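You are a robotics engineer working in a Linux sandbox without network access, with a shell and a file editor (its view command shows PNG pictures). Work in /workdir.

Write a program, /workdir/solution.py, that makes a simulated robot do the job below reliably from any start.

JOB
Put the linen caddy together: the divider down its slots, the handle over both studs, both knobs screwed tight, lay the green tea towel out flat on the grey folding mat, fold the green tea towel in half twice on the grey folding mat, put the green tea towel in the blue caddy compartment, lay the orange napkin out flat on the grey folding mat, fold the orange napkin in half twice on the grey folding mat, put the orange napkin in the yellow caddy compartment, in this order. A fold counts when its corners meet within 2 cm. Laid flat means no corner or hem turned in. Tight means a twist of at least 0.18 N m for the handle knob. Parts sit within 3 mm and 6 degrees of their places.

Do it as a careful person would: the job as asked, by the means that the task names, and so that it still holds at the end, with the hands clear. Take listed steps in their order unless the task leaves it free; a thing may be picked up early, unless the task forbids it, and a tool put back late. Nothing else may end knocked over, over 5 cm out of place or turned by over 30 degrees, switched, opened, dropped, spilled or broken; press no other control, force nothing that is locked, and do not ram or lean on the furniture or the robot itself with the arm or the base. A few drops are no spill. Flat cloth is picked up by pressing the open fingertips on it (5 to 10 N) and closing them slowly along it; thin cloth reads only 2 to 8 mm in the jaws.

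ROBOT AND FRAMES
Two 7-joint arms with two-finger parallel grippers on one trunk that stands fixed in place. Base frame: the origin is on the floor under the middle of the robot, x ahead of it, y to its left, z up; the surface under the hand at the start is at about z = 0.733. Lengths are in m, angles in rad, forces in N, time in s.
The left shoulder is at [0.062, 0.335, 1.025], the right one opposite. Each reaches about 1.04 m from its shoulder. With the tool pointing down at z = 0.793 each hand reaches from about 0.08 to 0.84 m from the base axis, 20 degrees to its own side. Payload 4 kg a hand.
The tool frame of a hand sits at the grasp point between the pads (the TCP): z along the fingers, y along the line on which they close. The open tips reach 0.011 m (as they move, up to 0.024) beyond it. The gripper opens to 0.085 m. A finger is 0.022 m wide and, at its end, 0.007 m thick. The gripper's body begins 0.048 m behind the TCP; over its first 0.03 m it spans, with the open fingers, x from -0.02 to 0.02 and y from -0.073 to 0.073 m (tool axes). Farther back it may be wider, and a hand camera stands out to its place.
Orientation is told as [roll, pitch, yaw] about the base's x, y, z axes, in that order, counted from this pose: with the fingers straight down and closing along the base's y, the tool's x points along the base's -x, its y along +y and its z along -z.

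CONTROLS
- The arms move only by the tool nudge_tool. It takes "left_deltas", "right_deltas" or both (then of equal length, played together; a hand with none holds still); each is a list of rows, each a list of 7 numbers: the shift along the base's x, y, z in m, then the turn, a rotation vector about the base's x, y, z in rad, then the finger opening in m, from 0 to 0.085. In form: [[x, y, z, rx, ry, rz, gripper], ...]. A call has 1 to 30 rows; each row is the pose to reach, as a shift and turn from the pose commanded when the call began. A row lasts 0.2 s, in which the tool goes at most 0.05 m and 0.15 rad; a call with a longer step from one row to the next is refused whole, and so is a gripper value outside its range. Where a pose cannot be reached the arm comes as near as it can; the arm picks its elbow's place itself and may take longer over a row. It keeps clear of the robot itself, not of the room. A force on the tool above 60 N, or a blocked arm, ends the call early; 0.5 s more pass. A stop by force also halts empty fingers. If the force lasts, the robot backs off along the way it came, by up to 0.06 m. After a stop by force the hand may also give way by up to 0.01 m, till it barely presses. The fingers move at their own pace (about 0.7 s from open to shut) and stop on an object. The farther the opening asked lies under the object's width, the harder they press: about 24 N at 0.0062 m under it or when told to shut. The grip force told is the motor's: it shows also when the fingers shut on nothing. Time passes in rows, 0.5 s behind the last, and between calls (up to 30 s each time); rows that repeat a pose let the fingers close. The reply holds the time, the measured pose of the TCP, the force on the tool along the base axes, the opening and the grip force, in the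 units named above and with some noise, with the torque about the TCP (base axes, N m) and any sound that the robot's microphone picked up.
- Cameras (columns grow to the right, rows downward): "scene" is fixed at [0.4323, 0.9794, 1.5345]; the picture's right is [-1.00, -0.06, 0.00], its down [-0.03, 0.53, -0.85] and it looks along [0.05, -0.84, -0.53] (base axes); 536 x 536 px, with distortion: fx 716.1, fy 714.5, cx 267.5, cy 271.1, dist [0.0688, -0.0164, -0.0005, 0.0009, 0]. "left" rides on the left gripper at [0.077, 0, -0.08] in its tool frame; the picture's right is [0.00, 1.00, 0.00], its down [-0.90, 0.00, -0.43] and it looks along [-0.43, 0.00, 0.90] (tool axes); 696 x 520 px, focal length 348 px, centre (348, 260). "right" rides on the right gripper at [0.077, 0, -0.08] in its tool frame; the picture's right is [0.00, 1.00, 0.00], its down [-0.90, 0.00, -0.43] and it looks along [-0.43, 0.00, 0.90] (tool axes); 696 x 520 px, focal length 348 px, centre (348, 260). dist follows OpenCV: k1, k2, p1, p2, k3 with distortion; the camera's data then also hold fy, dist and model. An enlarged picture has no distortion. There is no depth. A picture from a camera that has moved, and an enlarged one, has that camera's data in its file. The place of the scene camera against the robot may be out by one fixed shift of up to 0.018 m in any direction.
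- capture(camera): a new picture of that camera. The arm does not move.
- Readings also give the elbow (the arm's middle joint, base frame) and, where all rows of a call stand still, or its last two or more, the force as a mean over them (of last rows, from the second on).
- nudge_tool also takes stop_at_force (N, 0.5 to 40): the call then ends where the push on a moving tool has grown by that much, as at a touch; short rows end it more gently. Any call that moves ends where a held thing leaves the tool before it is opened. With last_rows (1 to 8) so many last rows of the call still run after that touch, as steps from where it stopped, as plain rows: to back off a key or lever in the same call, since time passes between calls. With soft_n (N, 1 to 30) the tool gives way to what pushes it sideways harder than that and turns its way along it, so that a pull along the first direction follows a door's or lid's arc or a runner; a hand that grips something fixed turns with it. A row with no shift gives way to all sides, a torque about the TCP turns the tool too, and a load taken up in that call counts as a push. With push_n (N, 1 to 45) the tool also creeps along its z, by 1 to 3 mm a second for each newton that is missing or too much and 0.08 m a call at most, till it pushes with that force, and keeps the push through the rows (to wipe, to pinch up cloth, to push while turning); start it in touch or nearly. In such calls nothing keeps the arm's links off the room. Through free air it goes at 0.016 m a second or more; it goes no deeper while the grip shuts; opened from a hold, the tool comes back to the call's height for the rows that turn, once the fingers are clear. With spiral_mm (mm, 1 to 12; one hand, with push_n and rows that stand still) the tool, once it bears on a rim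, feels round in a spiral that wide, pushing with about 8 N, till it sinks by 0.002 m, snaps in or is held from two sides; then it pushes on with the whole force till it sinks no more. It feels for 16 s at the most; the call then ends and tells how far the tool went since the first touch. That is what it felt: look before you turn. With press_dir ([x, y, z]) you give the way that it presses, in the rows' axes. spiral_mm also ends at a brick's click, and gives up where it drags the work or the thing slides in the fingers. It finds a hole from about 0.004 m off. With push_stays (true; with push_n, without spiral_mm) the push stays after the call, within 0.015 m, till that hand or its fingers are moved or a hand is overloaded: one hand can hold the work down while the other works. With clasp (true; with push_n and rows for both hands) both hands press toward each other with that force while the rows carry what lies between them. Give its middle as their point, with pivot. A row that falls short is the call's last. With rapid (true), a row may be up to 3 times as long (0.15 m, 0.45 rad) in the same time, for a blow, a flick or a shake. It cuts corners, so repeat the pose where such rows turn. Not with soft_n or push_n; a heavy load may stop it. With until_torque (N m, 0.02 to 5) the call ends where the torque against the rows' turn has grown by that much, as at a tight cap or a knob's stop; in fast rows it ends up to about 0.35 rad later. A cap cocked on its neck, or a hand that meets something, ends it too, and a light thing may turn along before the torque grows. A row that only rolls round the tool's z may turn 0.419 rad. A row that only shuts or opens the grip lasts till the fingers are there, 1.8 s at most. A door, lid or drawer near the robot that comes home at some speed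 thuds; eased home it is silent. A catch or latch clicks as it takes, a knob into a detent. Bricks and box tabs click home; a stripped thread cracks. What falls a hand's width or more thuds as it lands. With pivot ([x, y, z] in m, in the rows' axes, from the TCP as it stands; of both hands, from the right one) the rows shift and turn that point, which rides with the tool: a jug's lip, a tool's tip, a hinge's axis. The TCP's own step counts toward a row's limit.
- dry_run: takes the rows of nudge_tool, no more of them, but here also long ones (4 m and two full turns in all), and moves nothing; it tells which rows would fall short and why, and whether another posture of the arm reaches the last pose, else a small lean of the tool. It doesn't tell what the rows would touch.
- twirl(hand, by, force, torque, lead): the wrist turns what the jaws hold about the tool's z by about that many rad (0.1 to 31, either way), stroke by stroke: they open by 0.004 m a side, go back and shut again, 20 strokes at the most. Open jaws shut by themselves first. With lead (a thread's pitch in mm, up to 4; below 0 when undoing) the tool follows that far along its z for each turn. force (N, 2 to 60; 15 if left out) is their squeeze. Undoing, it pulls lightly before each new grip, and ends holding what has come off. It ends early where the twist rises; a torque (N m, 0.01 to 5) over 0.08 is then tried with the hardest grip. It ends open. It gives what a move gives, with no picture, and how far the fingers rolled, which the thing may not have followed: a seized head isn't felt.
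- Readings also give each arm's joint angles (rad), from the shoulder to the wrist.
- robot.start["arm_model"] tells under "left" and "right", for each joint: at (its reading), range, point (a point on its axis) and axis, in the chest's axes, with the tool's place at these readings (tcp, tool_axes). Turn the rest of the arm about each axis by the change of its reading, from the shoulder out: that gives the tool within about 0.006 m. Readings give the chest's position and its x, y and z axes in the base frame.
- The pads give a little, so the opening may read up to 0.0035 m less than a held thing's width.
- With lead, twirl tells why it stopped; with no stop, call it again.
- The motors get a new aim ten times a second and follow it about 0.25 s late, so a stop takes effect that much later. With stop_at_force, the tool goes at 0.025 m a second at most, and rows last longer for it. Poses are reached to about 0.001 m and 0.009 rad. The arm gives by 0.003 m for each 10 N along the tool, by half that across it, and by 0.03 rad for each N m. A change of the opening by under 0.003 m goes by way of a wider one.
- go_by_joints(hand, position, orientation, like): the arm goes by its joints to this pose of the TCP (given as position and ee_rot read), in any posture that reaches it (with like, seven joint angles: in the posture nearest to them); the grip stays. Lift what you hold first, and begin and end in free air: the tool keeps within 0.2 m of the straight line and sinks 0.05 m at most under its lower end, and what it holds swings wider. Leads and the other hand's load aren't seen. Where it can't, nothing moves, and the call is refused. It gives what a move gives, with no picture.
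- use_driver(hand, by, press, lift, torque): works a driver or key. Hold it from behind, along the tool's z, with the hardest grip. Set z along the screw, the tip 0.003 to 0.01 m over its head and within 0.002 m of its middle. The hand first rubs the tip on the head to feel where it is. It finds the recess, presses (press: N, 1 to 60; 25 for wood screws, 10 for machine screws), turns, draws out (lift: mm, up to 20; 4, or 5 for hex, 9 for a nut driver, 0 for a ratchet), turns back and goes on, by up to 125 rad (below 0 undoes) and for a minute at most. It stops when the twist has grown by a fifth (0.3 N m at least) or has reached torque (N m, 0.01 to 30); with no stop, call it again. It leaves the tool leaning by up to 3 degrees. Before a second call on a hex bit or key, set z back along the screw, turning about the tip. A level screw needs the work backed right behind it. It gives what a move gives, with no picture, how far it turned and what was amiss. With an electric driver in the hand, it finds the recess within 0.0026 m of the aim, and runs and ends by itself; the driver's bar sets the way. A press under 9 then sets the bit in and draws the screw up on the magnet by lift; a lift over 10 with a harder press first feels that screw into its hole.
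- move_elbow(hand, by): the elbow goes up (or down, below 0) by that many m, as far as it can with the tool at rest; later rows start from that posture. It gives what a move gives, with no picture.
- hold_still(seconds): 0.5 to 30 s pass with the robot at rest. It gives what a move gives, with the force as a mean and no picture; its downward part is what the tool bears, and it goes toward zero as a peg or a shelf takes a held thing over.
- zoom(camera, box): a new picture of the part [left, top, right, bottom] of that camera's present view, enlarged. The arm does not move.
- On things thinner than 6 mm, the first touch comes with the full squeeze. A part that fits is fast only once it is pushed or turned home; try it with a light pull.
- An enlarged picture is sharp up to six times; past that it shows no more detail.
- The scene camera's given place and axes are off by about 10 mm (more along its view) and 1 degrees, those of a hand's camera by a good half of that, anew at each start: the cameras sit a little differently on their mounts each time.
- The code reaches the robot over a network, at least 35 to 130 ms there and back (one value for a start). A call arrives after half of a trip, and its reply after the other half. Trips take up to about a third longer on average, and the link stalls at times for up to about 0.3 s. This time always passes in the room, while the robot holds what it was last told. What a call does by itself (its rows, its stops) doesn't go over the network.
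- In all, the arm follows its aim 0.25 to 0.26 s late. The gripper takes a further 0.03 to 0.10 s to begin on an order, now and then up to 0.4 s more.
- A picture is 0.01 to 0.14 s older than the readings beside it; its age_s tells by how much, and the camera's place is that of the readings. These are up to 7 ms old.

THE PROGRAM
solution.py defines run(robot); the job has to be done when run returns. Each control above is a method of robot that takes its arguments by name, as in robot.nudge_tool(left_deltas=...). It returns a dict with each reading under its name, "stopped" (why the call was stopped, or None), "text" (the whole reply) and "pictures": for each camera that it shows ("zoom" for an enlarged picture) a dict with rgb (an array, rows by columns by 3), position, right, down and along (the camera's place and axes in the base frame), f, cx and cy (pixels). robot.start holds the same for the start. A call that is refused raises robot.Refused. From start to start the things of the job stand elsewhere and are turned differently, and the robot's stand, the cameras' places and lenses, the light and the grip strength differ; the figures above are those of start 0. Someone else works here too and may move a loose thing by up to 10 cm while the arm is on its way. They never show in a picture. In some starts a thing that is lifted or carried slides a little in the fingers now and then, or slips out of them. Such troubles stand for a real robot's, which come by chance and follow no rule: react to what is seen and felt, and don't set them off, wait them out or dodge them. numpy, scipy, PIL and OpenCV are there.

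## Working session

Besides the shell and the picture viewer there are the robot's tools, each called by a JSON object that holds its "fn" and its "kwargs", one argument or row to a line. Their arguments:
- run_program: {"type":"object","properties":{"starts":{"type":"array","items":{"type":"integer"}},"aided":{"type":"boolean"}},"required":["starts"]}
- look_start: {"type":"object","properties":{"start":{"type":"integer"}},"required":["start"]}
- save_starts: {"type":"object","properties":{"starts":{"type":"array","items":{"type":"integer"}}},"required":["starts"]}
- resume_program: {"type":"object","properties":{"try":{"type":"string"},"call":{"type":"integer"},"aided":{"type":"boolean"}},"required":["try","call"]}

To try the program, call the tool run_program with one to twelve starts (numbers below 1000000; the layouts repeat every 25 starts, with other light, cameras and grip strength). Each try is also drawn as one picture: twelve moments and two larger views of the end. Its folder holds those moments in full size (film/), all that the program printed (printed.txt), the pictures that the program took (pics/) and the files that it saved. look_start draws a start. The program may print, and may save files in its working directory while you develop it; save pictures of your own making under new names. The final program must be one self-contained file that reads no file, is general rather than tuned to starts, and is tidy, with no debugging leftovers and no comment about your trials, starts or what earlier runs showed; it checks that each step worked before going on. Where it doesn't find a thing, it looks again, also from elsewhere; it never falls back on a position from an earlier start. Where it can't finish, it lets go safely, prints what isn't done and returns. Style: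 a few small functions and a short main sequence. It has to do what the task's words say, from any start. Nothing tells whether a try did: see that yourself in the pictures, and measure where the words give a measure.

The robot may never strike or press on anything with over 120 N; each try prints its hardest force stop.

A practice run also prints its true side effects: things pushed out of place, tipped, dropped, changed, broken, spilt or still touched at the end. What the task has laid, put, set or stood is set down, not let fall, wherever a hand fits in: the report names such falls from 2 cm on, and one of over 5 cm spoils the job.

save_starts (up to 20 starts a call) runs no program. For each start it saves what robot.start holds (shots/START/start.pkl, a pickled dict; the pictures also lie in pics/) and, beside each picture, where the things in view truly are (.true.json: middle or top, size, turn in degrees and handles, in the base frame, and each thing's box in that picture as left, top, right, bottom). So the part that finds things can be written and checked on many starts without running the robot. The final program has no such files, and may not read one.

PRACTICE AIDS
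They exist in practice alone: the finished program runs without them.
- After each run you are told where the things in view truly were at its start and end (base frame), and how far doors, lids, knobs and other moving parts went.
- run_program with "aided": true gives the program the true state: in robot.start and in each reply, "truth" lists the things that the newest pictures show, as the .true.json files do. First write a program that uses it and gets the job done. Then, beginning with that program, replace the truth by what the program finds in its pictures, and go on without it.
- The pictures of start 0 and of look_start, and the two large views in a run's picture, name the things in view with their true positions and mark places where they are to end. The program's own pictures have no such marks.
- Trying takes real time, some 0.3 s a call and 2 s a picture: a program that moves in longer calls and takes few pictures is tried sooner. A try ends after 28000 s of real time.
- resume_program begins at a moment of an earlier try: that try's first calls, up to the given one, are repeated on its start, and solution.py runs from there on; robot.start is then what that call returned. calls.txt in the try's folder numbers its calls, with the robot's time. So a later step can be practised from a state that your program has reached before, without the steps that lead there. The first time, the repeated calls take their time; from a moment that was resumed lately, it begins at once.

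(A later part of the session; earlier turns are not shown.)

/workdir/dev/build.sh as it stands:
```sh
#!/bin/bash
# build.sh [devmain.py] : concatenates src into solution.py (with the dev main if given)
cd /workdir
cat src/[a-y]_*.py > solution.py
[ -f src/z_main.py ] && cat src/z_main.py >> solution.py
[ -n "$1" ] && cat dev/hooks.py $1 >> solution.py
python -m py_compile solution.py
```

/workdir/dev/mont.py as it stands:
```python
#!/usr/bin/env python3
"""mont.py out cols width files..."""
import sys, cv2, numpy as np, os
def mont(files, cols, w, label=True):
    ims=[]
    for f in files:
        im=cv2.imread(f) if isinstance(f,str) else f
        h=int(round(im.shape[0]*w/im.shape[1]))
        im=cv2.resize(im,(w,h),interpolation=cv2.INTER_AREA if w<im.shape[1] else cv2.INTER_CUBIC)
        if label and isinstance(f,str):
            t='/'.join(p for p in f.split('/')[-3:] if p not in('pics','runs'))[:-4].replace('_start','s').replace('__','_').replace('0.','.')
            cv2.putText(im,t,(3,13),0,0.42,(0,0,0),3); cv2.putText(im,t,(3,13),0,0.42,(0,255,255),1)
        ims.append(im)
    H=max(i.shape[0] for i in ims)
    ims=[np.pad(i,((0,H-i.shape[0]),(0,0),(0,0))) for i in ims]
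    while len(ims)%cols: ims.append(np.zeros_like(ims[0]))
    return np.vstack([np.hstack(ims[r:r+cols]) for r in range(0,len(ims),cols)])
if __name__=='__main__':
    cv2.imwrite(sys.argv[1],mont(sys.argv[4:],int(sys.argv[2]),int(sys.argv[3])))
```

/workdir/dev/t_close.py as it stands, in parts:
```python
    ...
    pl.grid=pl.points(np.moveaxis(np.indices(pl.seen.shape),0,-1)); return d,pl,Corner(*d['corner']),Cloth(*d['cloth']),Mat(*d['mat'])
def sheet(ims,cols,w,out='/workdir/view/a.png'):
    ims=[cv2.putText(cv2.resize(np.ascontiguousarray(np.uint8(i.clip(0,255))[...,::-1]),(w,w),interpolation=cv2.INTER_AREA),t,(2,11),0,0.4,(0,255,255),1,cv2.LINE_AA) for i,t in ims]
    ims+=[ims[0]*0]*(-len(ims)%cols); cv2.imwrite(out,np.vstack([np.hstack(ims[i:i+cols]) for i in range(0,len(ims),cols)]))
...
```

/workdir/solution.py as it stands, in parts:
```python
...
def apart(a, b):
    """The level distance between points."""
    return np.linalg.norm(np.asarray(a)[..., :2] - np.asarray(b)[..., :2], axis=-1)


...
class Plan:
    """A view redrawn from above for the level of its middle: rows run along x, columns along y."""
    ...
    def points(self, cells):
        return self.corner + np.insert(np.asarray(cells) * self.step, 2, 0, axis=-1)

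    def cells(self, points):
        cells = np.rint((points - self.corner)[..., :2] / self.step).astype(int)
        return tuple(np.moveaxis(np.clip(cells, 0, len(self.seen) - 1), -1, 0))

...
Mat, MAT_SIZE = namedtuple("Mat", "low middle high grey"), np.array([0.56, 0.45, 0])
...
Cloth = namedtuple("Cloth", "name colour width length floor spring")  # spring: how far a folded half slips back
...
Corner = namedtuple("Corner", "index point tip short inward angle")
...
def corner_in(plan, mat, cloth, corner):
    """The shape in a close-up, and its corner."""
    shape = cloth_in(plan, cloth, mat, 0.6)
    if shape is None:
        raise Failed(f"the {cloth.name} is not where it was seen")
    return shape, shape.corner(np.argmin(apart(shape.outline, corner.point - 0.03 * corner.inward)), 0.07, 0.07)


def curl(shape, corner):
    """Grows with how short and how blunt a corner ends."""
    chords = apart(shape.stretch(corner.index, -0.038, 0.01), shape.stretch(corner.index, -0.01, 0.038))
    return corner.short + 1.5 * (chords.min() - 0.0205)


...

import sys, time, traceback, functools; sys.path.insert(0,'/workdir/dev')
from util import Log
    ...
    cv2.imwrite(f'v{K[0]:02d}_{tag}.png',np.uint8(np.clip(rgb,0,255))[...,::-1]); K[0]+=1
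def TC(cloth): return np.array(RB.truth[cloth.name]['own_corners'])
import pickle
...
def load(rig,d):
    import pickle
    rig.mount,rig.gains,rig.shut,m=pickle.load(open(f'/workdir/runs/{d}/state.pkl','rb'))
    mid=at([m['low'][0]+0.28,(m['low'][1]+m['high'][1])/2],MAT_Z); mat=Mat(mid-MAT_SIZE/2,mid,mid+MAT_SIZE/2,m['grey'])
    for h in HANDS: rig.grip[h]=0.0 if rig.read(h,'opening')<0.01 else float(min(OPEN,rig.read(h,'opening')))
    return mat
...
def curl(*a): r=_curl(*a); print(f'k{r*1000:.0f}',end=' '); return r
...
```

{"fn": "run_program", "kwargs": {
  "starts": [126,131,138,139,132,137,136,144,145,149,133,142],
  "aided": true
}}

```text
start 126: the program ran to its end; ended at 1752 s after 841 calls; force stops 0; side effects: none; picture: runs/121_start126/film.png
truly, at the start (base frame, m): caddy divider middle [0.493, -0.099, 0.761], turned -91.0 degrees; caddy handle middle [0.757, -0.306, 0.741], turned -20.0 degrees; handle knob middle [0.566, -0.368, 0.744], turned -116.0 degrees; handle knob middle [0.688, -0.186, 0.744], turned 131.0 degrees; green tea towel middle [0.49, 0.169, 0.748], its own corners [[0.483, 0.249, 0.731], [0.438, 0.199, 0.742], [0.561, 0.04, 0.734], [0.613, 0.137, 0.731]], 28% lying open; grey folding mat top [0.65, -0.185, 0.733], turned -90.0 degrees; blue caddy compartment top [0.528, -0.545, 0.736], turned -90.0 degrees; orange napkin middle [0.811, 0.151, 0.746], its own corners [[0.842, 0.183, 0.731], [0.9, 0.12, 0.731], [0.824, 0.076, 0.731], [0.718, 0.268, 0.731]], 35% lying open; yellow caddy compartment top [0.771, -0.545, 0.736], turned -90.0 degrees; linen caddy middle [0.64, -0.545, 0.805], turned -90.0 degrees; fountain tower middle [0.59, 0.378, 0.797], turned -90.0 degrees; small tier middle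 [0.475, 0.393, 0.743], turned -90.0 degrees; fountain auger middle [0.685, 0.397, 0.819], turned -90.0 degrees
truly, at the end (base frame, m): caddy divider middle [0.66, -0.544, 0.764], turned -90.0 degrees; caddy handle middle [0.66, -0.545, 0.858], turned -90.0 degrees; handle knob middle [0.66, -0.662, 0.883], turned -116.0 degrees; handle knob middle [0.66, -0.428, 0.883], turned 132.0 degrees; green tea towel middle [0.521, -0.57, 0.74], its own corners [[0.417, -0.506, 0.737], [0.422, -0.509, 0.753], [0.418, -0.502, 0.743], [0.417, -0.506, 0.739]], 25% lying open; grey folding mat top [0.65, -0.185, 0.733], turned -90.0 degrees; blue caddy compartment top [0.528, -0.545, 0.736], turned -90.0 degrees; orange napkin middle [0.597, -0.111, 0.745], its own corners [[0.71, -0.275, 0.746], [0.58, -0.03, 0.774], [0.494, -0.114, 0.753], [0.652, 0.001, 0.736]], 30% lying open; yellow caddy compartment top [0.771, -0.545, 0.736], turned -90.0 degrees; linen caddy middle [0.64, -0.545, 0.805], turned -90.0 degrees

start 131: the program ran to its end; ended at 1523 s after 738 calls; force stops 0; side effects: none; picture: runs/121_start131/film.png
truly, at the start (base frame, m): caddy divider middle [0.769, -0.275, 0.761], turned -43.0 degrees; caddy handle middle [0.668, -0.131, 0.741], turned -6.0 degrees; handle knob middle [0.518, -0.296, 0.744], turned 41.0 degrees; handle knob middle [0.634, -0.26, 0.744], turned 119.0 degrees; green tea towel middle [0.492, 0.18, 0.747], its own corners [[0.475, 0.269, 0.731], [0.44, 0.197, 0.732], [0.589, 0.089, 0.731], [0.626, 0.186, 0.732]], 28% lying open; grey folding mat top [0.65, -0.185, 0.733], turned -90.0 degrees; blue caddy compartment top [0.529, -0.545, 0.736], turned -90.0 degrees; orange napkin middle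 [0.76, 0.183, 0.749], its own corners [[0.788, 0.201, 0.73], [0.819, 0.133, 0.734], [0.832, 0.182, 0.75], [0.663, 0.271, 0.731]], 24% lying open; yellow caddy compartment top [0.772, -0.545, 0.736], turned -90.0 degrees; linen caddy middle [0.64, -0.545, 0.805], turned -90.0 degrees
truly, at the end (base frame, m): caddy divider middle [0.661, -0.546, 0.764], turned -90.0 degrees; caddy handle middle [0.661, -0.545, 0.858], turned -90.0 degrees; handle knob middle [0.661, -0.662, 0.883], turned 42.0 degrees; handle knob middle [0.661, -0.428, 0.883], turned 106.0 degrees; green tea towel middle [0.524, -0.569, 0.74], its own corners [[0.422, -0.508, 0.745], [0.422, -0.509, 0.743], [0.418, -0.508, 0.737], [0.424, -0.506, 0.745]], 25% lying open; grey folding mat top [0.65, -0.185, 0.733], turned -90.0 degrees; blue caddy compartment top [0.529, -0.545, 0.736], turned -90.0 degrees; orange napkin middle [0.797, -0.564, 0.74], its own corners [[0.721, -0.499, 0.737], [0.715, -0.495, 0.74], [0.724, -0.49, 0.739], [0.722, -0.494, 0.74]], 25% lying open; yellow caddy compartment top [0.772, -0.545, 0.736], turned -90.0 degrees; linen caddy middle [0.641, -0.545, 0.805], turned -90.0 degrees; small tier middle [0.475, 0.393, 0.743], turned -90.0 degrees; fountain tower middle [0.59, 0.378, 0.797], turned -90.0 degrees

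start 138: the program ran to its end; ended at 1882 s after 964 calls; force stops 0; side effects: none; picture: runs/121_start138/film.png
truly, at the start (base frame, m): caddy divider middle [0.807, -0.251, 0.761], turned 108.0 degrees; caddy handle middle [0.673, -0.198, 0.741], turned -82.0 degrees; handle knob middle [0.495, -0.312, 0.744], turned 7.0 degrees; handle knob middle [0.539, -0.108, 0.744], turned -45.0 degrees; green tea towel middle [0.46, 0.109, 0.749], its own corners [[0.414, 0.198, 0.731], [0.39, 0.12, 0.735], [0.566, 0.042, 0.734], [0.525, 0.144, 0.746]], 26% lying open; grey folding mat top [0.6, -0.185, 0.733], turned -90.0 degrees; blue caddy compartment top [0.479, -0.545, 0.736], turned -90.0 degrees; orange napkin middle [0.727, 0.17, 0.747], its own corners [[0.776, 0.181, 0.731], [0.76, 0.088, 0.766], [0.756, 0.096, 0.74], [0.664, 0.256, 0.731]], 25% lying open; yellow caddy compartment top [0.722, -0.545, 0.736], turned -90.0 degrees; linen caddy middle [0.59, -0.545, 0.805], turned -90.0 degrees; fountain tower middle [0.54, 0.378, 0.797], turned -90.0 degrees; small tier middle [0.425, 0.393, 0.743], turned -90.0 degrees; fountain auger middle [0.635, 0.398, 0.819], turned -90.0 degrees
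truly, at the end (base frame, m): caddy divider middle [0.609, -0.543, 0.764], turned 90.0 degrees; caddy handle middle [0.609, -0.544, 0.858], turned -90.0 degrees; handle knob middle [0.61, -0.661, 0.883], turned 8.0 degrees; handle knob middle [0.609, -0.427, 0.883], turned -45.0 degrees; green tea towel middle [0.476, -0.57, 0.74], its own corners [[0.373, -0.509, 0.747], [0.373, -0.512, 0.737], [0.369, -0.508, 0.739], [0.375, -0.505, 0.742]], 26% lying open; blue caddy compartment top [0.478, -0.545, 0.736], turned -90.0 degrees; orange napkin middle [0.58, -0.113, 0.734], its own corners [[0.439, 0.053, 0.733], [0.733, 0.022, 0.741], [0.725, -0.275, 0.734], [0.42, -0.253, 0.74]], 99% lying open; yellow caddy compartment top [0.721, -0.544, 0.736], turned -90.0 degrees; linen caddy middle [0.59, -0.544, 0.805], turned -90.0 degrees; peg stand middle [0.635, 0.398, 0.741], turned -90.0 degrees; fountain tower middle [0.54, 0.378, 0.797], turned -90.0 degrees

start 139: the program ran to its end; ended at 1975 s after 934 calls; force stops 0; side effects: none; picture: runs/121_start139/film.png
truly, at the start (base frame, m): caddy divider middle [0.68, -0.203, 0.761], turned -95.0 degrees; caddy handle middle [0.779, -0.227, 0.741], turned -72.0 degrees; handle knob middle [0.623, -0.313, 0.744], turned -109.0 degrees; handle knob middle [0.589, -0.129, 0.744], turned -112.0 degrees; green tea towel middle [0.423, 0.126, 0.75], its own corners [[0.414, 0.212, 0.731], [0.365, 0.159, 0.735], [0.47, 0.001, 0.734], [0.512, 0.018, 0.735]], 27% lying open; grey folding mat top [0.6, -0.185, 0.733], turned -90.0 degrees; blue caddy compartment top [0.478, -0.545, 0.736], turned -90.0 degrees; orange napkin middle [0.67, 0.172, 0.746], its own corners [[0.711, 0.189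, 0.731], [0.754, 0.126, 0.735], [0.648, 0.074, 0.731], [0.623, 0.299, 0.731]], 32% lying open; yellow caddy compartment top [0.721, -0.545, 0.736], turned -90.0 degrees; linen caddy middle [0.59, -0.545, 0.805], turned -90.0 degrees; fountain tower middle [0.54, 0.378, 0.797], turned -90.0 degrees
truly, at the end (base frame, m): caddy divider middle [0.609, -0.547, 0.764], turned -90.0 degrees; caddy handle middle [0.61, -0.547, 0.858], turned -90.0 degrees; handle knob middle [0.61, -0.663, 0.883], turned -108.0 degrees; handle knob middle [0.609, -0.429, 0.883], turned -111.0 degrees; green tea towel middle [0.47, -0.568, 0.74], its own corners [[0.369, -0.503, 0.746], [0.371, -0.502, 0.739], [0.374, -0.499, 0.74], [0.369, -0.502, 0.74]], 25% lying open; grey folding mat top [0.6, -0.185, 0.733], turned -90.0 degrees; blue caddy compartment top [0.478, -0.547, 0.736], turned -90.0 degrees; orange napkin middle [0.592, -0.107, 0.741], its own corners [[0.645, 0.005, 0.735], [0.688, -0.291, 0.743], [0.471, -0.094, 0.744], [0.542, 0.067, 0.742]], 51% lying open; linen caddy middle [0.589, -0.547, 0.805], turned -90.0 degrees

start 132: the program ran to its end; ended at 1920 s after 962 calls; force stops 0; side effects: none; picture: runs/121_start132/film.png
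truly, at the start (base frame, m): caddy divider middle [0.564, -0.271, 0.761], turned -97.0 degrees; caddy handle middle [0.43, -0.231, 0.741], turned -78.0 degrees; handle knob middle [0.334, -0.358, 0.744], turned -124.0 degrees; handle knob middle [0.668, -0.239, 0.744], turned 10.0 degrees; green tea towel middle [0.318, 0.119, 0.748], its own corners [[0.287, 0.209, 0.731], [0.264, 0.139, 0.733], [0.431, 0.074, 0.731], [0.446, 0.096, 0.734]], 25% lying open; grey folding mat top [0.5, -0.185, 0.733], turned -90.0 degrees; blue caddy compartment top [0.379, -0.545, 0.736], turned -90.0 degrees; orange napkin middle [0.617, 0.185, 0.747], its own corners [[0.651, 0.217, 0.73], [0.685, 0.138, 0.741], [0.636, 0.083, 0.736], [0.532, 0.274, 0.73]], 26% lying open; yellow caddy compartment top [0.622, -0.545, 0.736], turned -90.0 degrees; linen caddy middle [0.49, -0.545, 0.805], turned -90.0 degrees
truly, at the end (base frame, m): caddy divider middle [0.51, -0.544, 0.764], turned -90.0 degrees; caddy handle middle [0.51, -0.545, 0.858], turned -90.0 degrees; handle knob middle [0.51, -0.661, 0.883], turned -125.0 degrees; handle knob middle [0.511, -0.427, 0.883], turned 12.0 degrees; green tea towel middle [0.496, -0.137, 0.735], its own corners [[0.703, -0.277, 0.743], [0.696, 0.013, 0.734], [0.287, -0.001, 0.734], [0.311, -0.271, 0.735]], 98% lying open; grey folding mat top [0.5, -0.185, 0.733], turned -90.0 degrees; blue caddy compartment top [0.379, -0.544, 0.736], turned -90.0 degrees; orange napkin middle [0.617, 0.185, 0.747], its own corners [[0.651, 0.217, 0.73], [0.685, 0.138, 0.741], [0.636, 0.083, 0.736], [0.532, 0.274, 0.73]], 26% lying open; yellow caddy compartment top [0.622, -0.545, 0.736], turned -90.0 degrees; linen caddy middle [0.49, -0.544,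 0.805], turned -90.0 degrees

start 137: the program ran to its end; ended at 1704 s after 828 calls; force stops 0; side effects: none; picture: runs/121_start137/film.png
truly, at the start (base frame, m): caddy divider middle [0.643, -0.25, 0.761], turned -111.0 degrees; caddy handle middle [0.377, -0.281, 0.741], turned -3.0 degrees; handle knob middle [0.383, -0.162, 0.744], turned -111.0 degrees; handle knob middle [0.376, -0.221, 0.744], turned 14.0 degrees; green tea towel middle [0.301, 0.187, 0.75], its own corners [[0.306, 0.26, 0.731], [0.256, 0.221, 0.731], [0.389, 0.057, 0.733], [0.431, 0.108, 0.732]], 25% lying open; grey folding mat top [0.5, -0.185, 0.733], turned -90.0 degrees; blue caddy compartment top [0.378, -0.545, 0.736], turned -90.0 degrees; orange napkin middle [0.654, 0.156, 0.745], its own corners [[0.703, 0.189, 0.731], [0.73, 0.107, 0.747], [0.626, 0.008, 0.734], [0.569, 0.205, 0.731]], 37% lying open; yellow caddy compartment top [0.621, -0.545, 0.736], turned -90.0 degrees; linen caddy middle [0.49, -0.545, 0.805], turned -90.0 degrees; fountain tower middle [0.44, 0.378, 0.797], turned -90.0 degrees
truly, at the end (base frame, m): caddy divider middle [0.511, -0.544, 0.764], turned -90.0 degrees; caddy handle middle [0.511, -0.546, 0.858], turned 90.0 degrees; handle knob middle [0.511, -0.662, 0.883], turned -110.0 degrees; handle knob middle [0.099, -0.642, 0.741], turned -126.0 degrees; green tea towel middle [0.371, -0.568, 0.74], its own corners [[0.271, -0.502, 0.744], [0.267, -0.51, 0.743], [0.266, -0.507, 0.737], [0.268, -0.508, 0.743]], 26% lying open; grey folding mat top [0.5, -0.185, 0.733], turned -90.0 degrees; blue caddy compartment top [0.379, -0.545, 0.736], turned -90.0 degrees; orange napkin middle [0.647, -0.566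, 0.74], its own corners [[0.577, -0.497, 0.741], [0.579, -0.496, 0.738], [0.566, -0.498, 0.738], [0.564, -0.498, 0.737]], 26% lying open; yellow caddy compartment top [0.622, -0.545, 0.736], turned -90.0 degrees; linen caddy middle [0.491, -0.545, 0.805], turned -90.0 degrees; fountain crown middle [0.3, 0.498, 0.742], turned -90.0 degrees; small tier middle [0.325, 0.393, 0.743], turned -90.0 degrees; fountain base middle [0.44, 0.633, 0.772], turned -90.0 degrees; tier spacer middle [0.29, 0.592, 0.738], turned -90.0 degrees; tier spacer middle [0.29, 0.672, 0.738], turned -90.0 degrees

start 136: the program ran to its end; ended at 1869 s after 995 calls; force stops 0; side effects: none; picture: runs/121_start136/film.png
truly, at the start (base frame, m): caddy divider middle [0.327, -0.205, 0.761], turned 87.0 degrees; caddy handle middle [0.584, -0.221, 0.741], turned 6.0 degrees; handle knob middle [0.362, -0.456, 0.744], turned 138.0 degrees; handle knob middle [0.505, -0.376, 0.744], turned 36.0 degrees; green tea towel middle [0.294, 0.028, 0.747], its own corners [[0.287, 0.117, 0.731], [0.251, 0.057, 0.733], [0.389, -0.057, 0.734], [0.313, 0.005, 0.781]], 26% lying open; grey folding mat top [0.5, -0.285, 0.733], turned -90.0 degrees; blue caddy compartment top [0.379, -0.645, 0.736], turned -90.0 degrees; orange napkin middle [0.58, 0.085, 0.746], its own corners [[0.623, 0.096, 0.732], [0.668, 0.047, 0.734], [0.582, -0.028, 0.731], [0.518, 0.2, 0.732]], 31% lying open; yellow caddy compartment top [0.622, -0.645, 0.736], turned -90.0 degrees; linen caddy middle [0.49, -0.645, 0.805], turned -90.0 degrees; fountain tower middle [0.44, 0.278, 0.797], turned -90.0 degrees; fountain auger middle [0.535, 0.298, 0.819], turned -90.0 degrees
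truly, at the end (base frame, m): caddy divider middle [0.509, -0.645, 0.764], turned 90.0 degrees; caddy handle middle [0.51, -0.645, 0.858], turned 89.0 degrees; handle knob middle [0.509, -0.761, 0.883], turned 137.0 degrees; handle knob middle [0.51, -0.527, 0.883], turned 36.0 degrees; green tea towel middle [0.525, -0.241, 0.74], its own corners [[0.37, -0.095, 0.734], [0.469, -0.12, 0.741], [0.576, -0.422, 0.738], [0.508, -0.23, 0.753]], 37% lying open; grey folding mat top [0.5, -0.285, 0.733], turned -90.0 degrees; blue caddy compartment top [0.378, -0.644, 0.736], turned -90.0 degrees; orange napkin middle [0.677, 0.115, 0.746], its own corners [[0.669, 0.121, 0.731], [0.757, 0.085, 0.73], [0.749, 0.092, 0.743], [0.549, 0.139, 0.732]], 21% lying open; yellow caddy compartment top [0.621, -0.645, 0.736], turned -90.0 degrees; linen caddy middle [0.49, -0.644, 0.805], turned -90.0 degrees; fountain base middle [0.44, 0.533, 0.772], turned -90.0 degrees; fountain tower middle [0.44, 0.278, 0.797], turned -90.0 degrees; fountain crown middle [0.3, 0.398, 0.742], turned -90.0 degrees; tier spacer middle [0.29, 0.493, 0.738], turned -90.0 degrees; medium tier middle [0.425, 0.383, 0.743], turned -90.0 degrees; fountain auger middle [0.535, 0.298, 0.819], turned -90.0 degrees

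start 144: the program ran to its end; ended at 1710 s after 780 calls; force stops 0; side effects: none; picture: runs/121_start144/film.png
truly, at the start (base frame, m): caddy divider middle [0.683, -0.402, 0.761], turned -44.0 degrees; caddy handle middle [0.555, -0.293, 0.741], turned -86.0 degrees; handle knob middle [0.429, -0.425, 0.744], turned -6.0 degrees; handle knob middle [0.523, -0.468, 0.744], turned 88.0 degrees; green tea towel middle [0.4, 0.061, 0.747], its own corners [[0.389, 0.142, 0.731], [0.351, 0.091, 0.735], [0.491, -0.037, 0.731], [0.558, 0.037, 0.732]], 28% lying open; grey folding mat top [0.55, -0.285, 0.733], turned -90.0 degrees; blue caddy compartment top [0.428, -0.645, 0.736], turned -90.0 degrees; orange napkin middle [0.699, 0.072, 0.748], its own corners [[0.734, 0.084, 0.731], [0.749, 0.012, 0.743], [0.735, 0.021, 0.75], [0.654, 0.186, 0.731]], 27% lying open; yellow caddy compartment top [0.671, -0.645, 0.736], turned -90.0 degrees; linen caddy middle [0.54, -0.645, 0.805], turned -90.0 degrees; fountain tower middle [0.49, 0.278, 0.797], turned -90.0 degrees; small tier middle [0.375, 0.293, 0.743], turned -90.0 degrees; fountain auger middle [0.585, 0.297, 0.819], turned -90.0 degrees
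truly, at the end (base frame, m): caddy divider middle [0.559, -0.644, 0.764], turned -92.0 degrees; caddy handle middle [0.56, -0.643, 0.858], turned -92.0 degrees; handle knob middle [0.555, -0.76, 0.883], turned -8.0 degrees; handle knob middle [0.563, -0.526, 0.883], turned 87.0 degrees; green tea towel middle [0.425, -0.67, 0.741], its own corners [[0.327, -0.596, 0.739], [0.321, -0.609, 0.742], [0.32, -0.609, 0.737], [0.33, -0.601, 0.741]], 26% lying open; grey folding mat top [0.55, -0.285, 0.733], turned -90.0 degrees; blue caddy compartment top [0.428, -0.639, 0.736], turned -92.0 degrees; orange napkin middle [0.496, -0.152, 0.736], its own corners [[0.423, -0.087, 0.748], [0.426, -0.08, 0.737], [0.42, -0.08, 0.736], [0.417, -0.079, 0.734]], 26% lying open; yellow caddy compartment top [0.671, -0.647, 0.736], turned -92.0 degrees; fountain tower middle [0.49, 0.278, 0.797], turned -90.0 degrees

start 145: the program ran to its end; ended at 1693 s after 787 calls; force stops 0; side effects: none; picture: runs/121_start145/film.png
truly, at the start (base frame, m): caddy divider middle [0.577, -0.195, 0.761], turned 94.0 degrees; caddy handle middle [0.329, -0.192, 0.741], turned -100.0 degrees; handle knob middle [0.443, -0.157, 0.744], turned 69.0 degrees; handle knob middle [0.432, -0.334, 0.744], turned -70.0 degrees; green tea towel middle [0.351, 0.122, 0.747], its own corners [[0.332, 0.21, 0.731], [0.307, 0.143, 0.731], [0.44, 0.016, 0.731], [0.489, 0.082, 0.732]], 29% lying open; grey folding mat top [0.5, -0.235, 0.733], turned -90.0 degrees; blue caddy compartment top [0.379, -0.595, 0.736], turned -90.0 degrees; orange napkin middle [0.65, 0.127, 0.746], its own corners [[0.686, 0.146, 0.731], [0.724, 0.081, 0.736], [0.712, 0.067, 0.735], [0.568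, 0.227, 0.731]], 28% lying open; yellow caddy compartment top [0.622, -0.595, 0.736], turned -90.0 degrees; linen caddy middle [0.49, -0.595, 0.805], turned -90.0 degrees; fountain tower middle [0.44, 0.328, 0.797], turned -90.0 degrees; fountain auger middle [0.535, 0.348, 0.819], turned -90.0 degrees; small tier middle [0.325, 0.343, 0.743], turned -90.0 degrees
truly, at the end (base frame, m): caddy divider middle [0.512, -0.593, 0.764], turned 89.0 degrees; caddy handle middle [0.512, -0.593, 0.858], turned -91.0 degrees; handle knob middle [0.509, -0.71, 0.883], turned 70.0 degrees; handle knob middle [0.513, -0.476, 0.883], turned -73.0 degrees; green tea towel middle [0.372, -0.614, 0.74], its own corners [[0.275, -0.543, 0.746], [0.27, -0.547, 0.745], [0.27, -0.548, 0.74], [0.276, -0.548, 0.746]], 25% lying open; grey folding mat top [0.5, -0.235, 0.733], turned -90.0 degrees; blue caddy compartment top [0.38, -0.59, 0.736], turned -91.0 degrees; orange napkin middle [0.613, -0.15, 0.737], its own corners [[0.663, -0.07, 0.737], [0.664, -0.069, 0.738], [0.674, -0.063, 0.734], [0.672, -0.065, 0.742]], 26% lying open; yellow caddy compartment top [0.623, -0.595, 0.736], turned -91.0 degrees; linen caddy middle [0.491, -0.592, 0.805], turned -91.0 degrees

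start 149: the program ran to its end; ended at 1595 s after 719 calls; force stops 0; side effects: none; picture: runs/121_start149/film.png
truly, at the start (base frame, m): caddy divider middle [0.645, -0.16, 0.761], turned 147.0 degrees; caddy handle middle [0.414, -0.155, 0.741], turned -30.0 degrees; handle knob middle [0.332, -0.352, 0.744], turned -146.0 degrees; handle knob middle [0.492, -0.401, 0.744], turned 118.0 degrees; green tea towel middle [0.388, 0.107, 0.747], its own corners [[0.349, 0.188, 0.731], [0.322, 0.125, 0.734], [0.5, 0.054, 0.731], [0.518, 0.113, 0.731]], 26% lying open; grey folding mat top [0.55, -0.235, 0.733], turned -90.0 degrees; blue caddy compartment top [0.429, -0.595, 0.736], turned -90.0 degrees; orange napkin middle [0.677, 0.109, 0.746], its own corners [[0.714, 0.123, 0.731], [0.763, 0.078, 0.735], [0.672, 0.038, 0.731], [0.609, 0.224, 0.731]], 32% lying open; yellow caddy compartment top [0.672, -0.595, 0.736], turned -90.0 degrees; linen caddy middle [0.54, -0.595, 0.805], turned -90.0 degrees; fountain tower middle [0.49, 0.328, 0.797], turned -90.0 degrees; small tier middle [0.375, 0.343, 0.743], turned -90.0 degrees; fountain auger middle [0.585, 0.348, 0.819], turned -90.0 degrees
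truly, at the end (base frame, m): caddy divider middle [0.562, -0.59, 0.764], turned 90.0 degrees; caddy handle middle [0.563, -0.591, 0.858], turned -90.0 degrees; handle knob middle [0.563, -0.708, 0.883], turned -143.0 degrees; handle knob middle [0.562, -0.474, 0.883], turned 118.0 degrees; green tea towel middle [0.422, -0.614, 0.74], its own corners [[0.323, -0.548, 0.748], [0.323, -0.55, 0.739], [0.321, -0.546, 0.741], [0.325, -0.545, 0.743]], 25% lying open; grey folding mat top [0.55, -0.235, 0.733], turned -90.0 degrees; blue caddy compartment top [0.431, -0.592, 0.736], turned -90.0 degrees; orange napkin middle [0.695, -0.611, 0.739], its own corners [[0.615, -0.545, 0.739], [0.616, -0.547, 0.737], [0.619, -0.54, 0.739], [0.621, -0.541, 0.739]], 26% lying open; yellow caddy compartment top [0.674, -0.591, 0.736], turned -90.0 degrees; linen caddy middle [0.543, -0.591, 0.805], turned -90.0 degrees; fountain tower middle [0.49, 0.328, 0.797], turned -90.0 degrees; fountain auger middle [0.585, 0.348, 0.819], turned -90.0 degrees

start 133: the program ran to its end; ended at 1628 s after 745 calls; force stops 2, the hardest at 76 N; side effects: none; picture: runs/121_start133/film.png
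truly, at the start (base frame, m): caddy divider middle [0.44, -0.265, 0.761], turned 26.0 degrees; caddy handle middle [0.571, -0.127, 0.741], turned -91.0 degrees; handle knob middle [0.56, -0.363, 0.744], turned -166.0 degrees; handle knob middle [0.359, -0.114, 0.744], turned -97.0 degrees; green tea towel middle [0.392, 0.169, 0.745], its own corners [[0.376, 0.257, 0.731], [0.335, 0.198, 0.734], [0.488, 0.072, 0.731], [0.515, 0.177, 0.731]], 29% lying open; grey folding mat top [0.55, -0.185, 0.733], turned -90.0 degrees; blue caddy compartment top [0.429, -0.545, 0.736], turned -90.0 degrees; orange napkin middle [0.666, 0.177, 0.747], its own corners [[0.698, 0.214, 0.731], [0.749, 0.143, 0.737], [0.736, 0.149, 0.742], [0.559, 0.26, 0.733]], 27% lying open; yellow caddy compartment top [0.672, -0.545, 0.736], turned -90.0 degrees; linen caddy middle [0.54, -0.545, 0.805], turned -90.0 degrees; fountain tower middle [0.49, 0.378, 0.797], turned -90.0 degrees; fountain auger middle [0.585, 0.398, 0.819], turned -90.0 degrees; small tier middle [0.375, 0.393, 0.743], turned -90.0 degrees
truly, at the end (base frame, m): caddy divider middle [0.56, -0.549, 0.764], turned 90.0 degrees; caddy handle middle [0.56, -0.549, 0.858], turned -90.0 degrees; handle knob middle [0.15, -0.57, 0.741], turned -157.0 degrees; handle knob middle [0.561, -0.432, 0.883], turned -97.0 degrees; green tea towel middle [0.424, -0.581, 0.742], its own corners [[0.314, -0.528, 0.737], [0.324, -0.526, 0.745], [0.318, -0.522, 0.74], [0.315, -0.527, 0.739]], 24% lying open; grey folding mat top [0.55, -0.185, 0.733], turned -90.0 degrees; blue caddy compartment top [0.429, -0.548, 0.736], turned -90.0 degrees; orange napkin middle [0.699, -0.579, 0.743], its own corners [[0.615, -0.519, 0.738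], [0.614, -0.52, 0.739], [0.627, -0.504, 0.74], [0.623, -0.519, 0.744]], 24% lying open; yellow caddy compartment top [0.672, -0.549, 0.736], turned -90.0 degrees; linen caddy middle [0.54, -0.549, 0.805], turned -90.0 degrees; fountain tower middle [0.49, 0.378, 0.797], turned -90.0 degrees; fountain crown middle [0.35, 0.498, 0.742], turned -90.0 degrees; small tier middle [0.375, 0.393, 0.743], turned -90.0 degrees; medium tier middle [0.475, 0.483, 0.743], turned -90.0 degrees; fountain auger middle [0.585, 0.398, 0.819], turned -90.0 degrees; tier spacer middle [0.34, 0.593, 0.738], turned -90.0 degrees

start 142: the program ran to its end; ended at 1499 s after 719 calls; force stops 0; side effects: none; picture: runs/121_start142/film.png
truly, at the start (base frame, m): caddy divider middle [0.676, -0.126, 0.761], turned -63.0 degrees; caddy handle middle [0.612, -0.281, 0.741], turned -7.0 degrees; handle knob middle [0.535, -0.08, 0.744], turned 100.0 degrees; handle knob middle [0.415, -0.269, 0.744], turned 76.0 degrees; green tea towel middle [0.384, 0.094, 0.749], its own corners [[0.394, 0.172, 0.731], [0.35, 0.117, 0.731], [0.446, -0.027, 0.734], [0.502, 0.02, 0.735]], 27% lying open; grey folding mat top [0.55, -0.185, 0.733], turned -90.0 degrees; blue caddy compartment top [0.428, -0.545, 0.736], turned -90.0 degrees; orange napkin middle [0.671, 0.174, 0.749], its own corners [[0.708, 0.187, 0.731], [0.752, 0.124, 0.731], [0.738, 0.16, 0.77], [0.587, 0.259, 0.731]], 26% lying open; yellow caddy compartment top [0.671, -0.545, 0.736], turned -90.0 degrees; fountain tower middle [0.49, 0.378, 0.797], turned -90.0 degrees; fountain auger middle [0.585, 0.397, 0.819], turned -90.0 degrees; linen caddy middle [0.54, -0.545, 0.805], turned -90.0 degrees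; peg stand middle [0.585, 0.397, 0.741], turned -90.0 degrees; small tier middle [0.375, 0.393, 0.743], turned -90.0 degrees; medium tier middle [0.475, 0.483, 0.743], turned -90.0 degrees
truly, at the end (base frame, m): caddy divider middle [0.558, -0.544, 0.764], turned -90.0 degrees; caddy handle middle [0.558, -0.545, 0.858], turned 90.0 degrees; handle knob middle [0.557, -0.662, 0.883], turned 101.0 degrees; handle knob middle [0.558, -0.428, 0.883], turned 76.0 degrees; green tea towel middle [0.423, -0.568, 0.74], its own corners [[0.323, -0.503, 0.745], [0.32, -0.504, 0.738], [0.319, -0.503, 0.74], [0.323, -0.503, 0.742]], 26% lying open; grey folding mat top [0.55, -0.185, 0.733], turned -90.0 degrees; blue caddy compartment top [0.426, -0.545, 0.736], turned -90.0 degrees; orange napkin middle [0.69, -0.567, 0.739], its own corners [[0.609, -0.5, 0.738], [0.618, -0.497, 0.738], [0.617, -0.498, 0.742], [0.616, -0.499, 0.737]], 26% lying open; yellow caddy compartment top [0.669, -0.545, 0.736], turned -90.0 degrees; linen caddy middle [0.538, -0.545, 0.805], turned -90.0 degrees; fountain tower middle [0.49, 0.378, 0.797], turned -90.0 degrees; fountain crown middle [0.35, 0.498, 0.742], turned -90.0 degrees; small tier middle [0.375, 0.393, 0.743], turned -90.0 degrees; medium tier middle [0.475, 0.483, 0.743], turned -90.0 degrees; fountain auger middle [0.585, 0.397, 0.819], turned -90.0 degrees; tier spacer middle [0.34, 0.592, 0.738], turned -90.0 degrees
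```

```bash
cd /workdir; for d in runs/121_*; do echo; echo "== ${d: -3}"; sed -E 's/\|([0-9]+)@[0-9]+ o/\1:/g; s/ [lr][0-9]\.[0-9]//g; s/the pinch took no cloth\./nopinch/g; s/a move was cut short \(stopped in row [0-9]+ \(([lr])[a-z]* hand\): the [a-z ]*/cut\1/g; s/ t[0-9]+//g' $d/out.txt; done
```

```text
== 126

green 0:28 Dr0.2 <100 cutr> 1:29 Dr0.1 2:59 3:88 <157 cutl> 4:38 Dr5.5 5:49 Dr2.1 6:30 Dr2.4 7:35 8:69 9:99 10:99 11:98 k3 k-1 k26 U19+ k11 k16 U10+ k13 U9- k11 19:99 FLAT d-3/0/4 c-1/7/1 b9/7/7 a0/5/4 TURN 348 _m2,13 c2.2 OVER 22:25_m18 23:26_m18 S19 F 381 _m18 ok c4.0 IN 412 _m17 
orange 27:35 Dr2.5 28:48 29:60 l-0.1 <457 cutl> 30:59 31:99 k-0 k-2 k13 U9+ k4 k8 37:99 FLAT b-4/2/-2 c1/0/4 d3/3/4 a5/0/8 TURN 537 _m4,8 c1.7 OVER 40:27_m33 41:27_m33 F 567 _m33 NO Dr1.9 <575 the corners of the orange napkin do not meet.> 
orange 42:49 43:56 <616 the cloth does not come taut between the hands.> 44:49 Dr3.2 45:43 46:84 47:91 k-1 k27 U22+ k10 51:91 <716 nopinch> 52:91 k2 54:91 55:99 k8 k12 U8+ k12 k18 U13<774 cutr> 60:92 k7 k13 U6+ k5 U40+ k1 k14 U8+ k10 67:91 <834 cutr> TIME

== 131

green 0:28 Dr2.0 1:36 Dr2.0 2:59 3:92 U31+ k8 U37+ k6 6:94 7:99 k2 k-2 k10 U9- k10 k6 13:99 FLAT b-3/2/1 a4/0/8 d2/4/7 c-4/0/4 TURN 240 _m5,4 c2.8 OVER 16:25_m15 17:26_m15 S20 F 273 _m15 NO Dr1.9 <281 the corners of the green tea towel do not meet.> 
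green 19:44 20:84 21:99 k3 k-1 k13 U7+ k7 k28 U22+ k2 28:95 29:100 k2 k4 k26 U22+ k8 k8 35:100 FLAT b7/3/10 a3/0/7 d5/0/10 c-0/7/4 TURN 440 _m2,12 c2.4 OVER 38:26_m11 39:26_m11 S9 F 473 _m11 ok c3.9 IN 504 _m10 
orange 43:24 Dr5.0 44:28 Dr2.0 45:50 46:54 47:55 48:84 49:99 k-2 k-4 k18 U14+ k4 k8 55:99 FLAT b1/4/2 c-1/0/3 d2/0/5 a1/0/5 TURN 668 _m8,7 c2.0 OVER 58:26_m9 59:26_m10 S6 F 701 _m10 ok c3.0 IN 734 _m10 DONE 1517.5

== 132

green 0:25 Dr3.3 1:45 <121 cutl> 2:36 Dr3.9 3:40 Dr4.4 4:37 5:54 6:54 7:46 Dr2.0 8:41 Dr3.3 9:41 10:84 11:93 k15 U9+ k18 U13+ k17 U11+ k23 U15+ k-13 U49+ k15 U10+ k28 U21+ k28 U20+ k31 U23+ 21:97 22:97 k-13 U29+ k37 U28+ k35 U26+ k28 U20+ k-6 k15 U9+ k9 <495 the green tea towel is not where it was seen.> 31:96 k-13 U41+ k-20 k8 k14 U11+ k12 37:96 38:97 k-14 k10 U5+ k8 k10 U7+ k7 k14 U10+ k23 U15+ k16 U11+ k23 U14+ 48:98 49:98 k-13 k4 k7 k22 U15+ k25 U16+ k26 U16+ k26 U17+ 57:98 58:99 k23 U15+ k22 U15+ k18 U11+ k18 U12+ k4 k18 U10+ k3 k-4 67:99 <813 nopinch> 68:98 k15 U10+ k16 U11+ k15 U12+ k17 U13+ k-3 k3 k-5 76:99 <887 cutr> 77:46 Dr2.7 78:48 Dr2.7 79:46 80:74 TIME

== 133
handle knob0  commanded pose is now the measured one)
handle knob0  commanded pose is now the measured one)

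green 0:29 Dr2.7 1:39 2:77 [OOR 144r arm42] <146 the arm does not get to the cloth.> [OOR 150r arm29] [OOR 151l arm19] 3:76 <162 cutl> [OOR 164l arm27] [OOR 167l arm37] 4:76 5:82 [OOR 198r arm31] [OOR 199r arm19] <200 the arm does not get to the cloth.> <202 cutl> <206 cutl> [OOR 210r 2] [OOR 211l arm36] 6:82 [OOR 222r 32] r41.8 7:99 k3 k2 k17 U11+ k5 k4 13:100 FLAT d-7/0/3 c-3/2/2 b1/3/3 a-2/4/4 TURN 293 _m5,5 c2.8 OVER 16:26_m15 17:26_m15 S19 F 326 _m15 ok c3.5 IN 357 _m13 
orange 21:27 Dr2.5 22:33 23:97 k6 k-0 k6 k2 28:97 FLAT a0/0/6 b-4/1/0 c-2/6/-2 d1/0/4 TURN 430 _m2,5 c2.1 OVER 31:27_m12 32:26_m12 S16 F 463 _m12 ok c2.8 IN 494 _m7 DONE 1090.2
r1.5 
orange 36:38 37:77 [OOR 539l arm24] 38:97 U27+ k0 k2 k20 U11+ k7 k11 U7+ k9 45:97 46:100 k11 U9+ k11 k3 k11 U5+ k9 k8 53:99 FLAT b1/6/4 c1/0/5 d2/5/3 a1/0/4 [OOR 671l 2] TURN 677 _m7,6 c2.2 OVER 56:27_m21 57:27_m21 S17 F 710 _m21 ok c2.7 IN 741 _m21 
== 136

green [OOR 105r 24] 0:26 Dr2.1 1:43 ASIDE <125 cutl> 2:43 ASIDE 3:43 Dr2.0 4:41 5:51 6:96 k-28 k5 k12 U6+ k8 U47+ k5 12:97 13:99 U33+ k6 k5 k2 k14 U8+ k7 19:98 20:100 k8 k3 k22 U14+ k21 U12+ k23 U14+ k23 U13+ k4 28:100 <384 cutr> 29:51 Dr6.0 30:51 31:99 k15 U9- k12 k6 k14 U10+ k16 U10+ k23 U14+ k15 U16+ k3 40:98 41:100 k3 k30 U23+ k4 k5 k29 U24+ k17 U11+ k11 49:100 50:100 k11 U7+ k29 U20+ k16 U9+ k14 U12+ k2 k28 U25+ k7 k9 59:100 r-0.1 60:98 k7 k9 k4 k26 U21+ k29 U20+ k22 U16+ k31 U25+ 68:99 69:99 k34 U27+ k18 U11+ k8 k-1 k2 k15 U8+ k8 77:99 r-0.1 78:99 k5 k0 k6 k26 U21+ k6 84:99 FLAT a2/0/7 b-1/1/2 c12/15/13 d2/0/9 TURN 880 _m4,4 c2.2 OVER 87:26_m18 88:26_m19 S20 F 913 _m19 NO Dr1.7 <921 the corners of the green tea towel do not meet.> 
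green 90:35 Dr3.2 91:47 Dr2.0 92:31 Dr4.3 93:30 Dr4.7 94:42 Dr5.2 95:31 Dr7.6 TIME

== 137
handle knob1  commanded pose is now the measured one)

green 0:25 Dr4.3 1:37 ASIDE 2:37 3:68 4:97 k29 U22+ k10 7:97 8:99 k-5 k9 k9 k28 U20+ k18 U14+ k24 U17+ k28 U20+ 16:99 17:99 k28 U22+ k15 U9+ k10 k5 k21 U17+ k7 k14 U9+ k2 26:98 FLAT b3/7/4 a3/0/8 d-3/0/4 c-1/2/6 TURN 386 _m10,5 c2.3 OVER 29:26_m8 30:26_m9 S13 F 419 _m9 ok c3.2 IN 450 _m10 
orange 34:23 Dr3.0 35:41 36:48 37:46 38:60 39:97 k-0 k4 k5 k16 U9+ k7 45:97 FLAT d2/0/4 c0/0/3 b9/14/10 a3/0/8 TURN 610 _m5,2 c2.1 OVER 48:26_m18 49:26_m17 S20 F 643 _m17 NO Dr2.1 <651 the corners of the orange napkin do not meet.> 
orange 51:54 52:76 53:98 k8 k13 U7+ k9 k15 U8+ k13 k4 60:98 FLAT c4/0/7 b12/1/13 a1/9/4 d-0/0/5 TURN 759 _m7,2 c2.2 OVER 63:27_m17 64:26_m16 S19 F 792 _m16 ok c2.7 IN 824 _m15 DONE 1698.8

== 138

green 0:26 Dr1.9 1:40 Dr6.7 2:41 3:45 4:70 ASIDE 5:70 [OOR 196l arm22] 6:99 k3 k-1 k13 U7+ k6 k7 12:99 FLAT c-1/0/6 d-1/0/4 a4/5/7 b0/2/5 TURN 256 _m6,4 c2.9 OVER 15:25_m12 16:26_m10 S12 F 289 _m10 ok c4.2 IN 320 _m10 
orange 20:24 Dr4.9 21:37_m57,47 r-0.1 22:55 r-0.1 23:97 U25- k28 k-2 k18 U10+ k23 U14+ k24 U18+ k28 U20+ k20 U9+ k3 32:97 r-0.1 33:97 k6 k14 U12+ k13 U8+ k15 U9+ k14 U9+ k15 U7+ k11 U25- <568 the orange napkin is not where it was seen.> 42:97 k8 U26+ k17 U11+ k22 U14+ k21 U13+ k21 U15<622 cutr> 48:89 <640 nopinch> 49:88 <665 cutl> 50:60 Dr1.9 51:48 <696 cutr> 52:52 53:97 k7 U25+ k16 U11+ k13 U9+ k18 U12+ k20 U13+ k6 <789 the orange napkin is not where it was seen.> 61:97 k7 U31- k14 k-4 k20 U15+ k5 67:97 68:98 k16 U10+ k9 k9 k14 U8+ k8 k6 75:98 r-0.1 76:99 k3 k10 k7 k12 U8+ k19 U13+ k18 U15+ k22 U17+ TIME

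== 139

green 0:27 Dr6.4 1:42_m52,31 2:75 ASIDE 3:75 4:98 k-4 k7 k16 U12+ k6 k17 U13+ k10 11:99 FLAT c-0/0/4 d0/1/7 a1/3/6 b5/2/8 TURN 237 _m4,7 c2.3 OVER 14:26_m9 15:26_m9 S11 F 270 _m9 ok l12.5 c4.4 IN 301 _m9 
orange 19:29 Dr8.7 20:49 21:64 22:65 23:87 24:96 k5 k-5 U47+ k-24 k4 29:94 30:98 k4 k-7 k5 k15 U10+ k7 36:98 37:98 k6 k-8 k13 U10+ k7 k7 43:97 44:88 [OOR 564l arm34] 45:98 k4 k2 k7 k15 U9+ k18 U11+ k20 U10+ k18 U9+ 53:98 l-0.1 54:100 k18 U10+ k22 U13+ k21 U13+ k20 U11+ k9 k12 U8+ k9 k11 U7+ k4 64:98 65:88 66:89 67:98 k-1 k11 U6+ k20 U14- k16 k6 k19 U13+ k14 U8+ k5 76:98 l-0.1 <881 cutl> 77:64 78:74 <926 cutr> TIME

== 142

green 0:27 Dr1.6 1:42 2:74 3:97 k13 U15+ k3 6:99 7:99 k-52 9:99 10:100 k5 k17 U10+ k18 U10+ k9 k6 k6 17:100 FLAT c-4/0/6 d1/5/6 a2/1/8 b6/0/10 TURN 306 _m3,5 c2.2 OVER 20:26_m8 21:26_m8 S8 F 339 _m8 ok c3.5 IN 370 _m8 
orange 25:26 Dr3.1 26:28 Dr1.2 27:32 <405 cutl> 28:43 Dr1.2 29:35 30:60 31:63 32:84 r-0.2 33:97 k21 U14- k20 k0 k12 U9+ k13 U9+ k-0 k1 41:97 42:97 k3 k-7 k15 U9+ k3 k23 U17+ k7 49:99 FLAT a1/0/7 b4/0/9 c2/1/6 d1/4/4 TURN 651 _m4,7 c1.8 OVER 52:26_m21 53:26_m21 S11 F 684 _m21 ok c2.6 IN 715 _m9 DONE 1492.0

== 144
[CADDY 97 [-1, 3, -7] spiral_down] 
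green 0:28 Dr1.1 1:37 Dr2.6 2:45 3:78 4:77 <187 cutl> 5:60 ASIDE 6:60 r10.0 7:70 8:99 k21 U14+ k9 k1 k23 U20+ k1 k3 15:99 FLAT b-1/5/4 a-7/2/2 d7/0/13 c-1/5/3 TURN 317 _m8,8 c2.4 OVER 18:25_m13 19:26_m11 S14 F 350 _m11 ok c3.7 IN 381 _m15 
orange 23:16 Dr2.7 24:32 25:64 26:95 k9 k2 k10 U40+ k17 U15+ k18 U11+ k15 U10+ k13 34:97 FLAT a1/1/5 d-2/4/2 c2/0/5 b9/12/8 TURN 523 _m8,14 c1.8 OVER 37:26_m17 38:26_m18 S20 F 556 _m18 NO Dr2.2 <564 the corners of the orange napkin do not meet.> 
orange 40:40 41:60 <600 cutl> 42:58 43:85 <642 cutl> 44:58 <661 cutr> 45:62 46:98 k-1 k19 U11+ k4 k10 k16 U10+ k11 53:99 FLAT c-2/6/-1 b-1/0/5 a-2/3/1 d3/10/4 TURN 752 _m9,6 c2.2 OVER 56:26_m18 TIME

== 145

green 0:29 Dr3.0 1:50 2:57 3:76 l-0.2 4:99 k15 U9+ k3 k4 k26 U22+ k7 k-14 11:100 FLAT b-0/5/4 a-1/0/3 d0/0/5 c-3/3/7 [OOR 243l 21] TURN 249 _m5,2 c2.2 OVER 14:26_m9 15:26_m9 S12 F 282 _m9 ok c7.0 IN 313 _m9 
orange 19:28 Dr5.8 20:34 21:78 22:99 k4 k-1 k-1 k10 U6+ k11 28:98 FLAT d-1/0/5 c3/0/5 b-4/1/-1 a1/13/3 TURN 421 _m5,2 c2.1 OVER 31:27_m20 32:26_m21 S24 F 454 _m21 NO Dr3.8 <462 the corners of the orange napkin do not meet.> 
orange 34:68 l-0.2 <481 cutl> <485 cutr> 35:26 Dr7.6 <494 cutr> 36:26 Dr4.7 37:29 Dr3.3 38:42 39:69 l-0.2 40:90 <581 cutr> 41:64 42:76 43:96 k9 k7 k9 k17 U11+ k27 U19+ k25 U16+ k25 U17+ 51:96 52:97 k20 U12+ k8 k-6 k2 k5 58:97 FLAT d8/5/10 a1/0/-0 b-3/0/1 c0/0/6 TURN 768 _m9,5 c1.7 OVER TIME

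== 149

green 0:26 Dr1.9 1:33 2:59 3:71 4:99 k4 k18 U12+ k17 U11+ k10 k7 k8 11:99 FLAT c-2/0/4 d0/6/4 a-0/6/4 b3/0/8 TURN 231 _m6,6 c2.5 OVER 14:26_m8 15:26_m8 S12 F 264 _m8 ok c3.3 IN 296 _m9 
orange 19:31 Dr1.7 20:34 <324 cutl> 21:37 Dr3.0 22:33 Dr1.5 23:31 Dr2.0 24:50 25:96 k-1 k5 k6 U32+ k23 U15+ k18 U11+ k8 32:98 FLAT c-0/0/3 b3/0/5 a12/14/11 d5/2/9 TURN 457 _m4,3 c2.0 OVER 35:26_m18 36:26_m18 S19 F 490 _m18 ok c2.8 IN 521 _m15 DONE 1155.8
r1.5 
orange 40:27 Dr1.4 41:30 Dr5.2 42:36 43:58 44:95 k13 U8+ k9 k3 k-3 k4 50:94 FLAT a11/7/9 d1/3/1 c-3/0/1 b-4/0/-0 TURN 650 _m6,6 c2.0 OVER 53:27_m10 54:27_m10 S10 F 683 _m10 ok c2.2 IN 714 _m8 
```

```bash
cd /workdir; dev/build.sh; cat > dev/t_seqc.py <<'EOF'
import sys,glob,pickle,os; sys.path.insert(0,'/workdir'); sys.path.insert(0,'/workdir/dev')
from solution import *
from mont import mont
def one(f):
    d=pickle.load(open(f,'rb')); pl=Plan.__new__(Plan); pl.rgb=d['rgb'].astype(np.float32); pl.seen=d['seen']; pl.corner=d['origin']; pl.step=d['step']
    pl.grid=pl.points(np.moveaxis(np.indices(pl.seen.shape),0,-1)); cloth=Cloth(*d['cloth']); mat=Mat(*d['mat']); c0=Corner(*d['corner'])
    im=np.ascontiguousarray(np.uint8(pl.rgb.clip(0,255))); P=lambda p:tuple(int(c) for c in pl.cells(np.asarray(p))[::-1])
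    try: s,c=corner_in(pl,mat,cloth,c0); k=curl(s,c)
    except Failed: c=c0; k=0; s=None
    T=np.array(d['truth']['own_corners']); t=T[np.argmin(apart(T,c0.point))]
    return d,pl,im,P,s,c,k,t
if __name__=='__main__':
    ims=[]
    for a in sys.argv[3:]:
        r,lo,hi=a.split(':')
        for f in sorted(glob.glob(f'/workdir/runs/{r[:3]}_start{r[4:]}/c*.pkl')):
            n=int(os.path.basename(f)[1:4])
            if int(lo)<=n<=int(hi):
                d,pl,im,P,s,c,k,t=one(f)
                cv2.circle(im,P(t),3,(255,0,255),1); cv2.circle(im,P(c.point),2,(0,0,255),-1)
                u=np.clip(P(c.point+0.02*c.inward),90,230); im=np.ascontiguousarray(im[u[1]-90:u[1]+90,u[0]-90:u[0]+90])
                cv2.putText(im,f"{r[4:]}.{n} k{k*1000:.0f} {(t-c.point)@c.inward*1000:.0f}/{(t[2]-.734)*1000:.0f}",(2,12),0,0.45,(255,255,0),1); ims.append(im[...,::-1])
    cv2.imwrite('/workdir/view/a.png',mont(ims,int(sys.argv[1]),int(sys.argv[2])))
EOF
python dev/t_seqc.py 9 190 121_132:12:20 121_132:53:62 121_136:23:26 121_137:12:15 121_138:26:29 121_139:49:52 121_139:55:58 121_145:47:50 121_126:14:15
```

```text
(no output)
```

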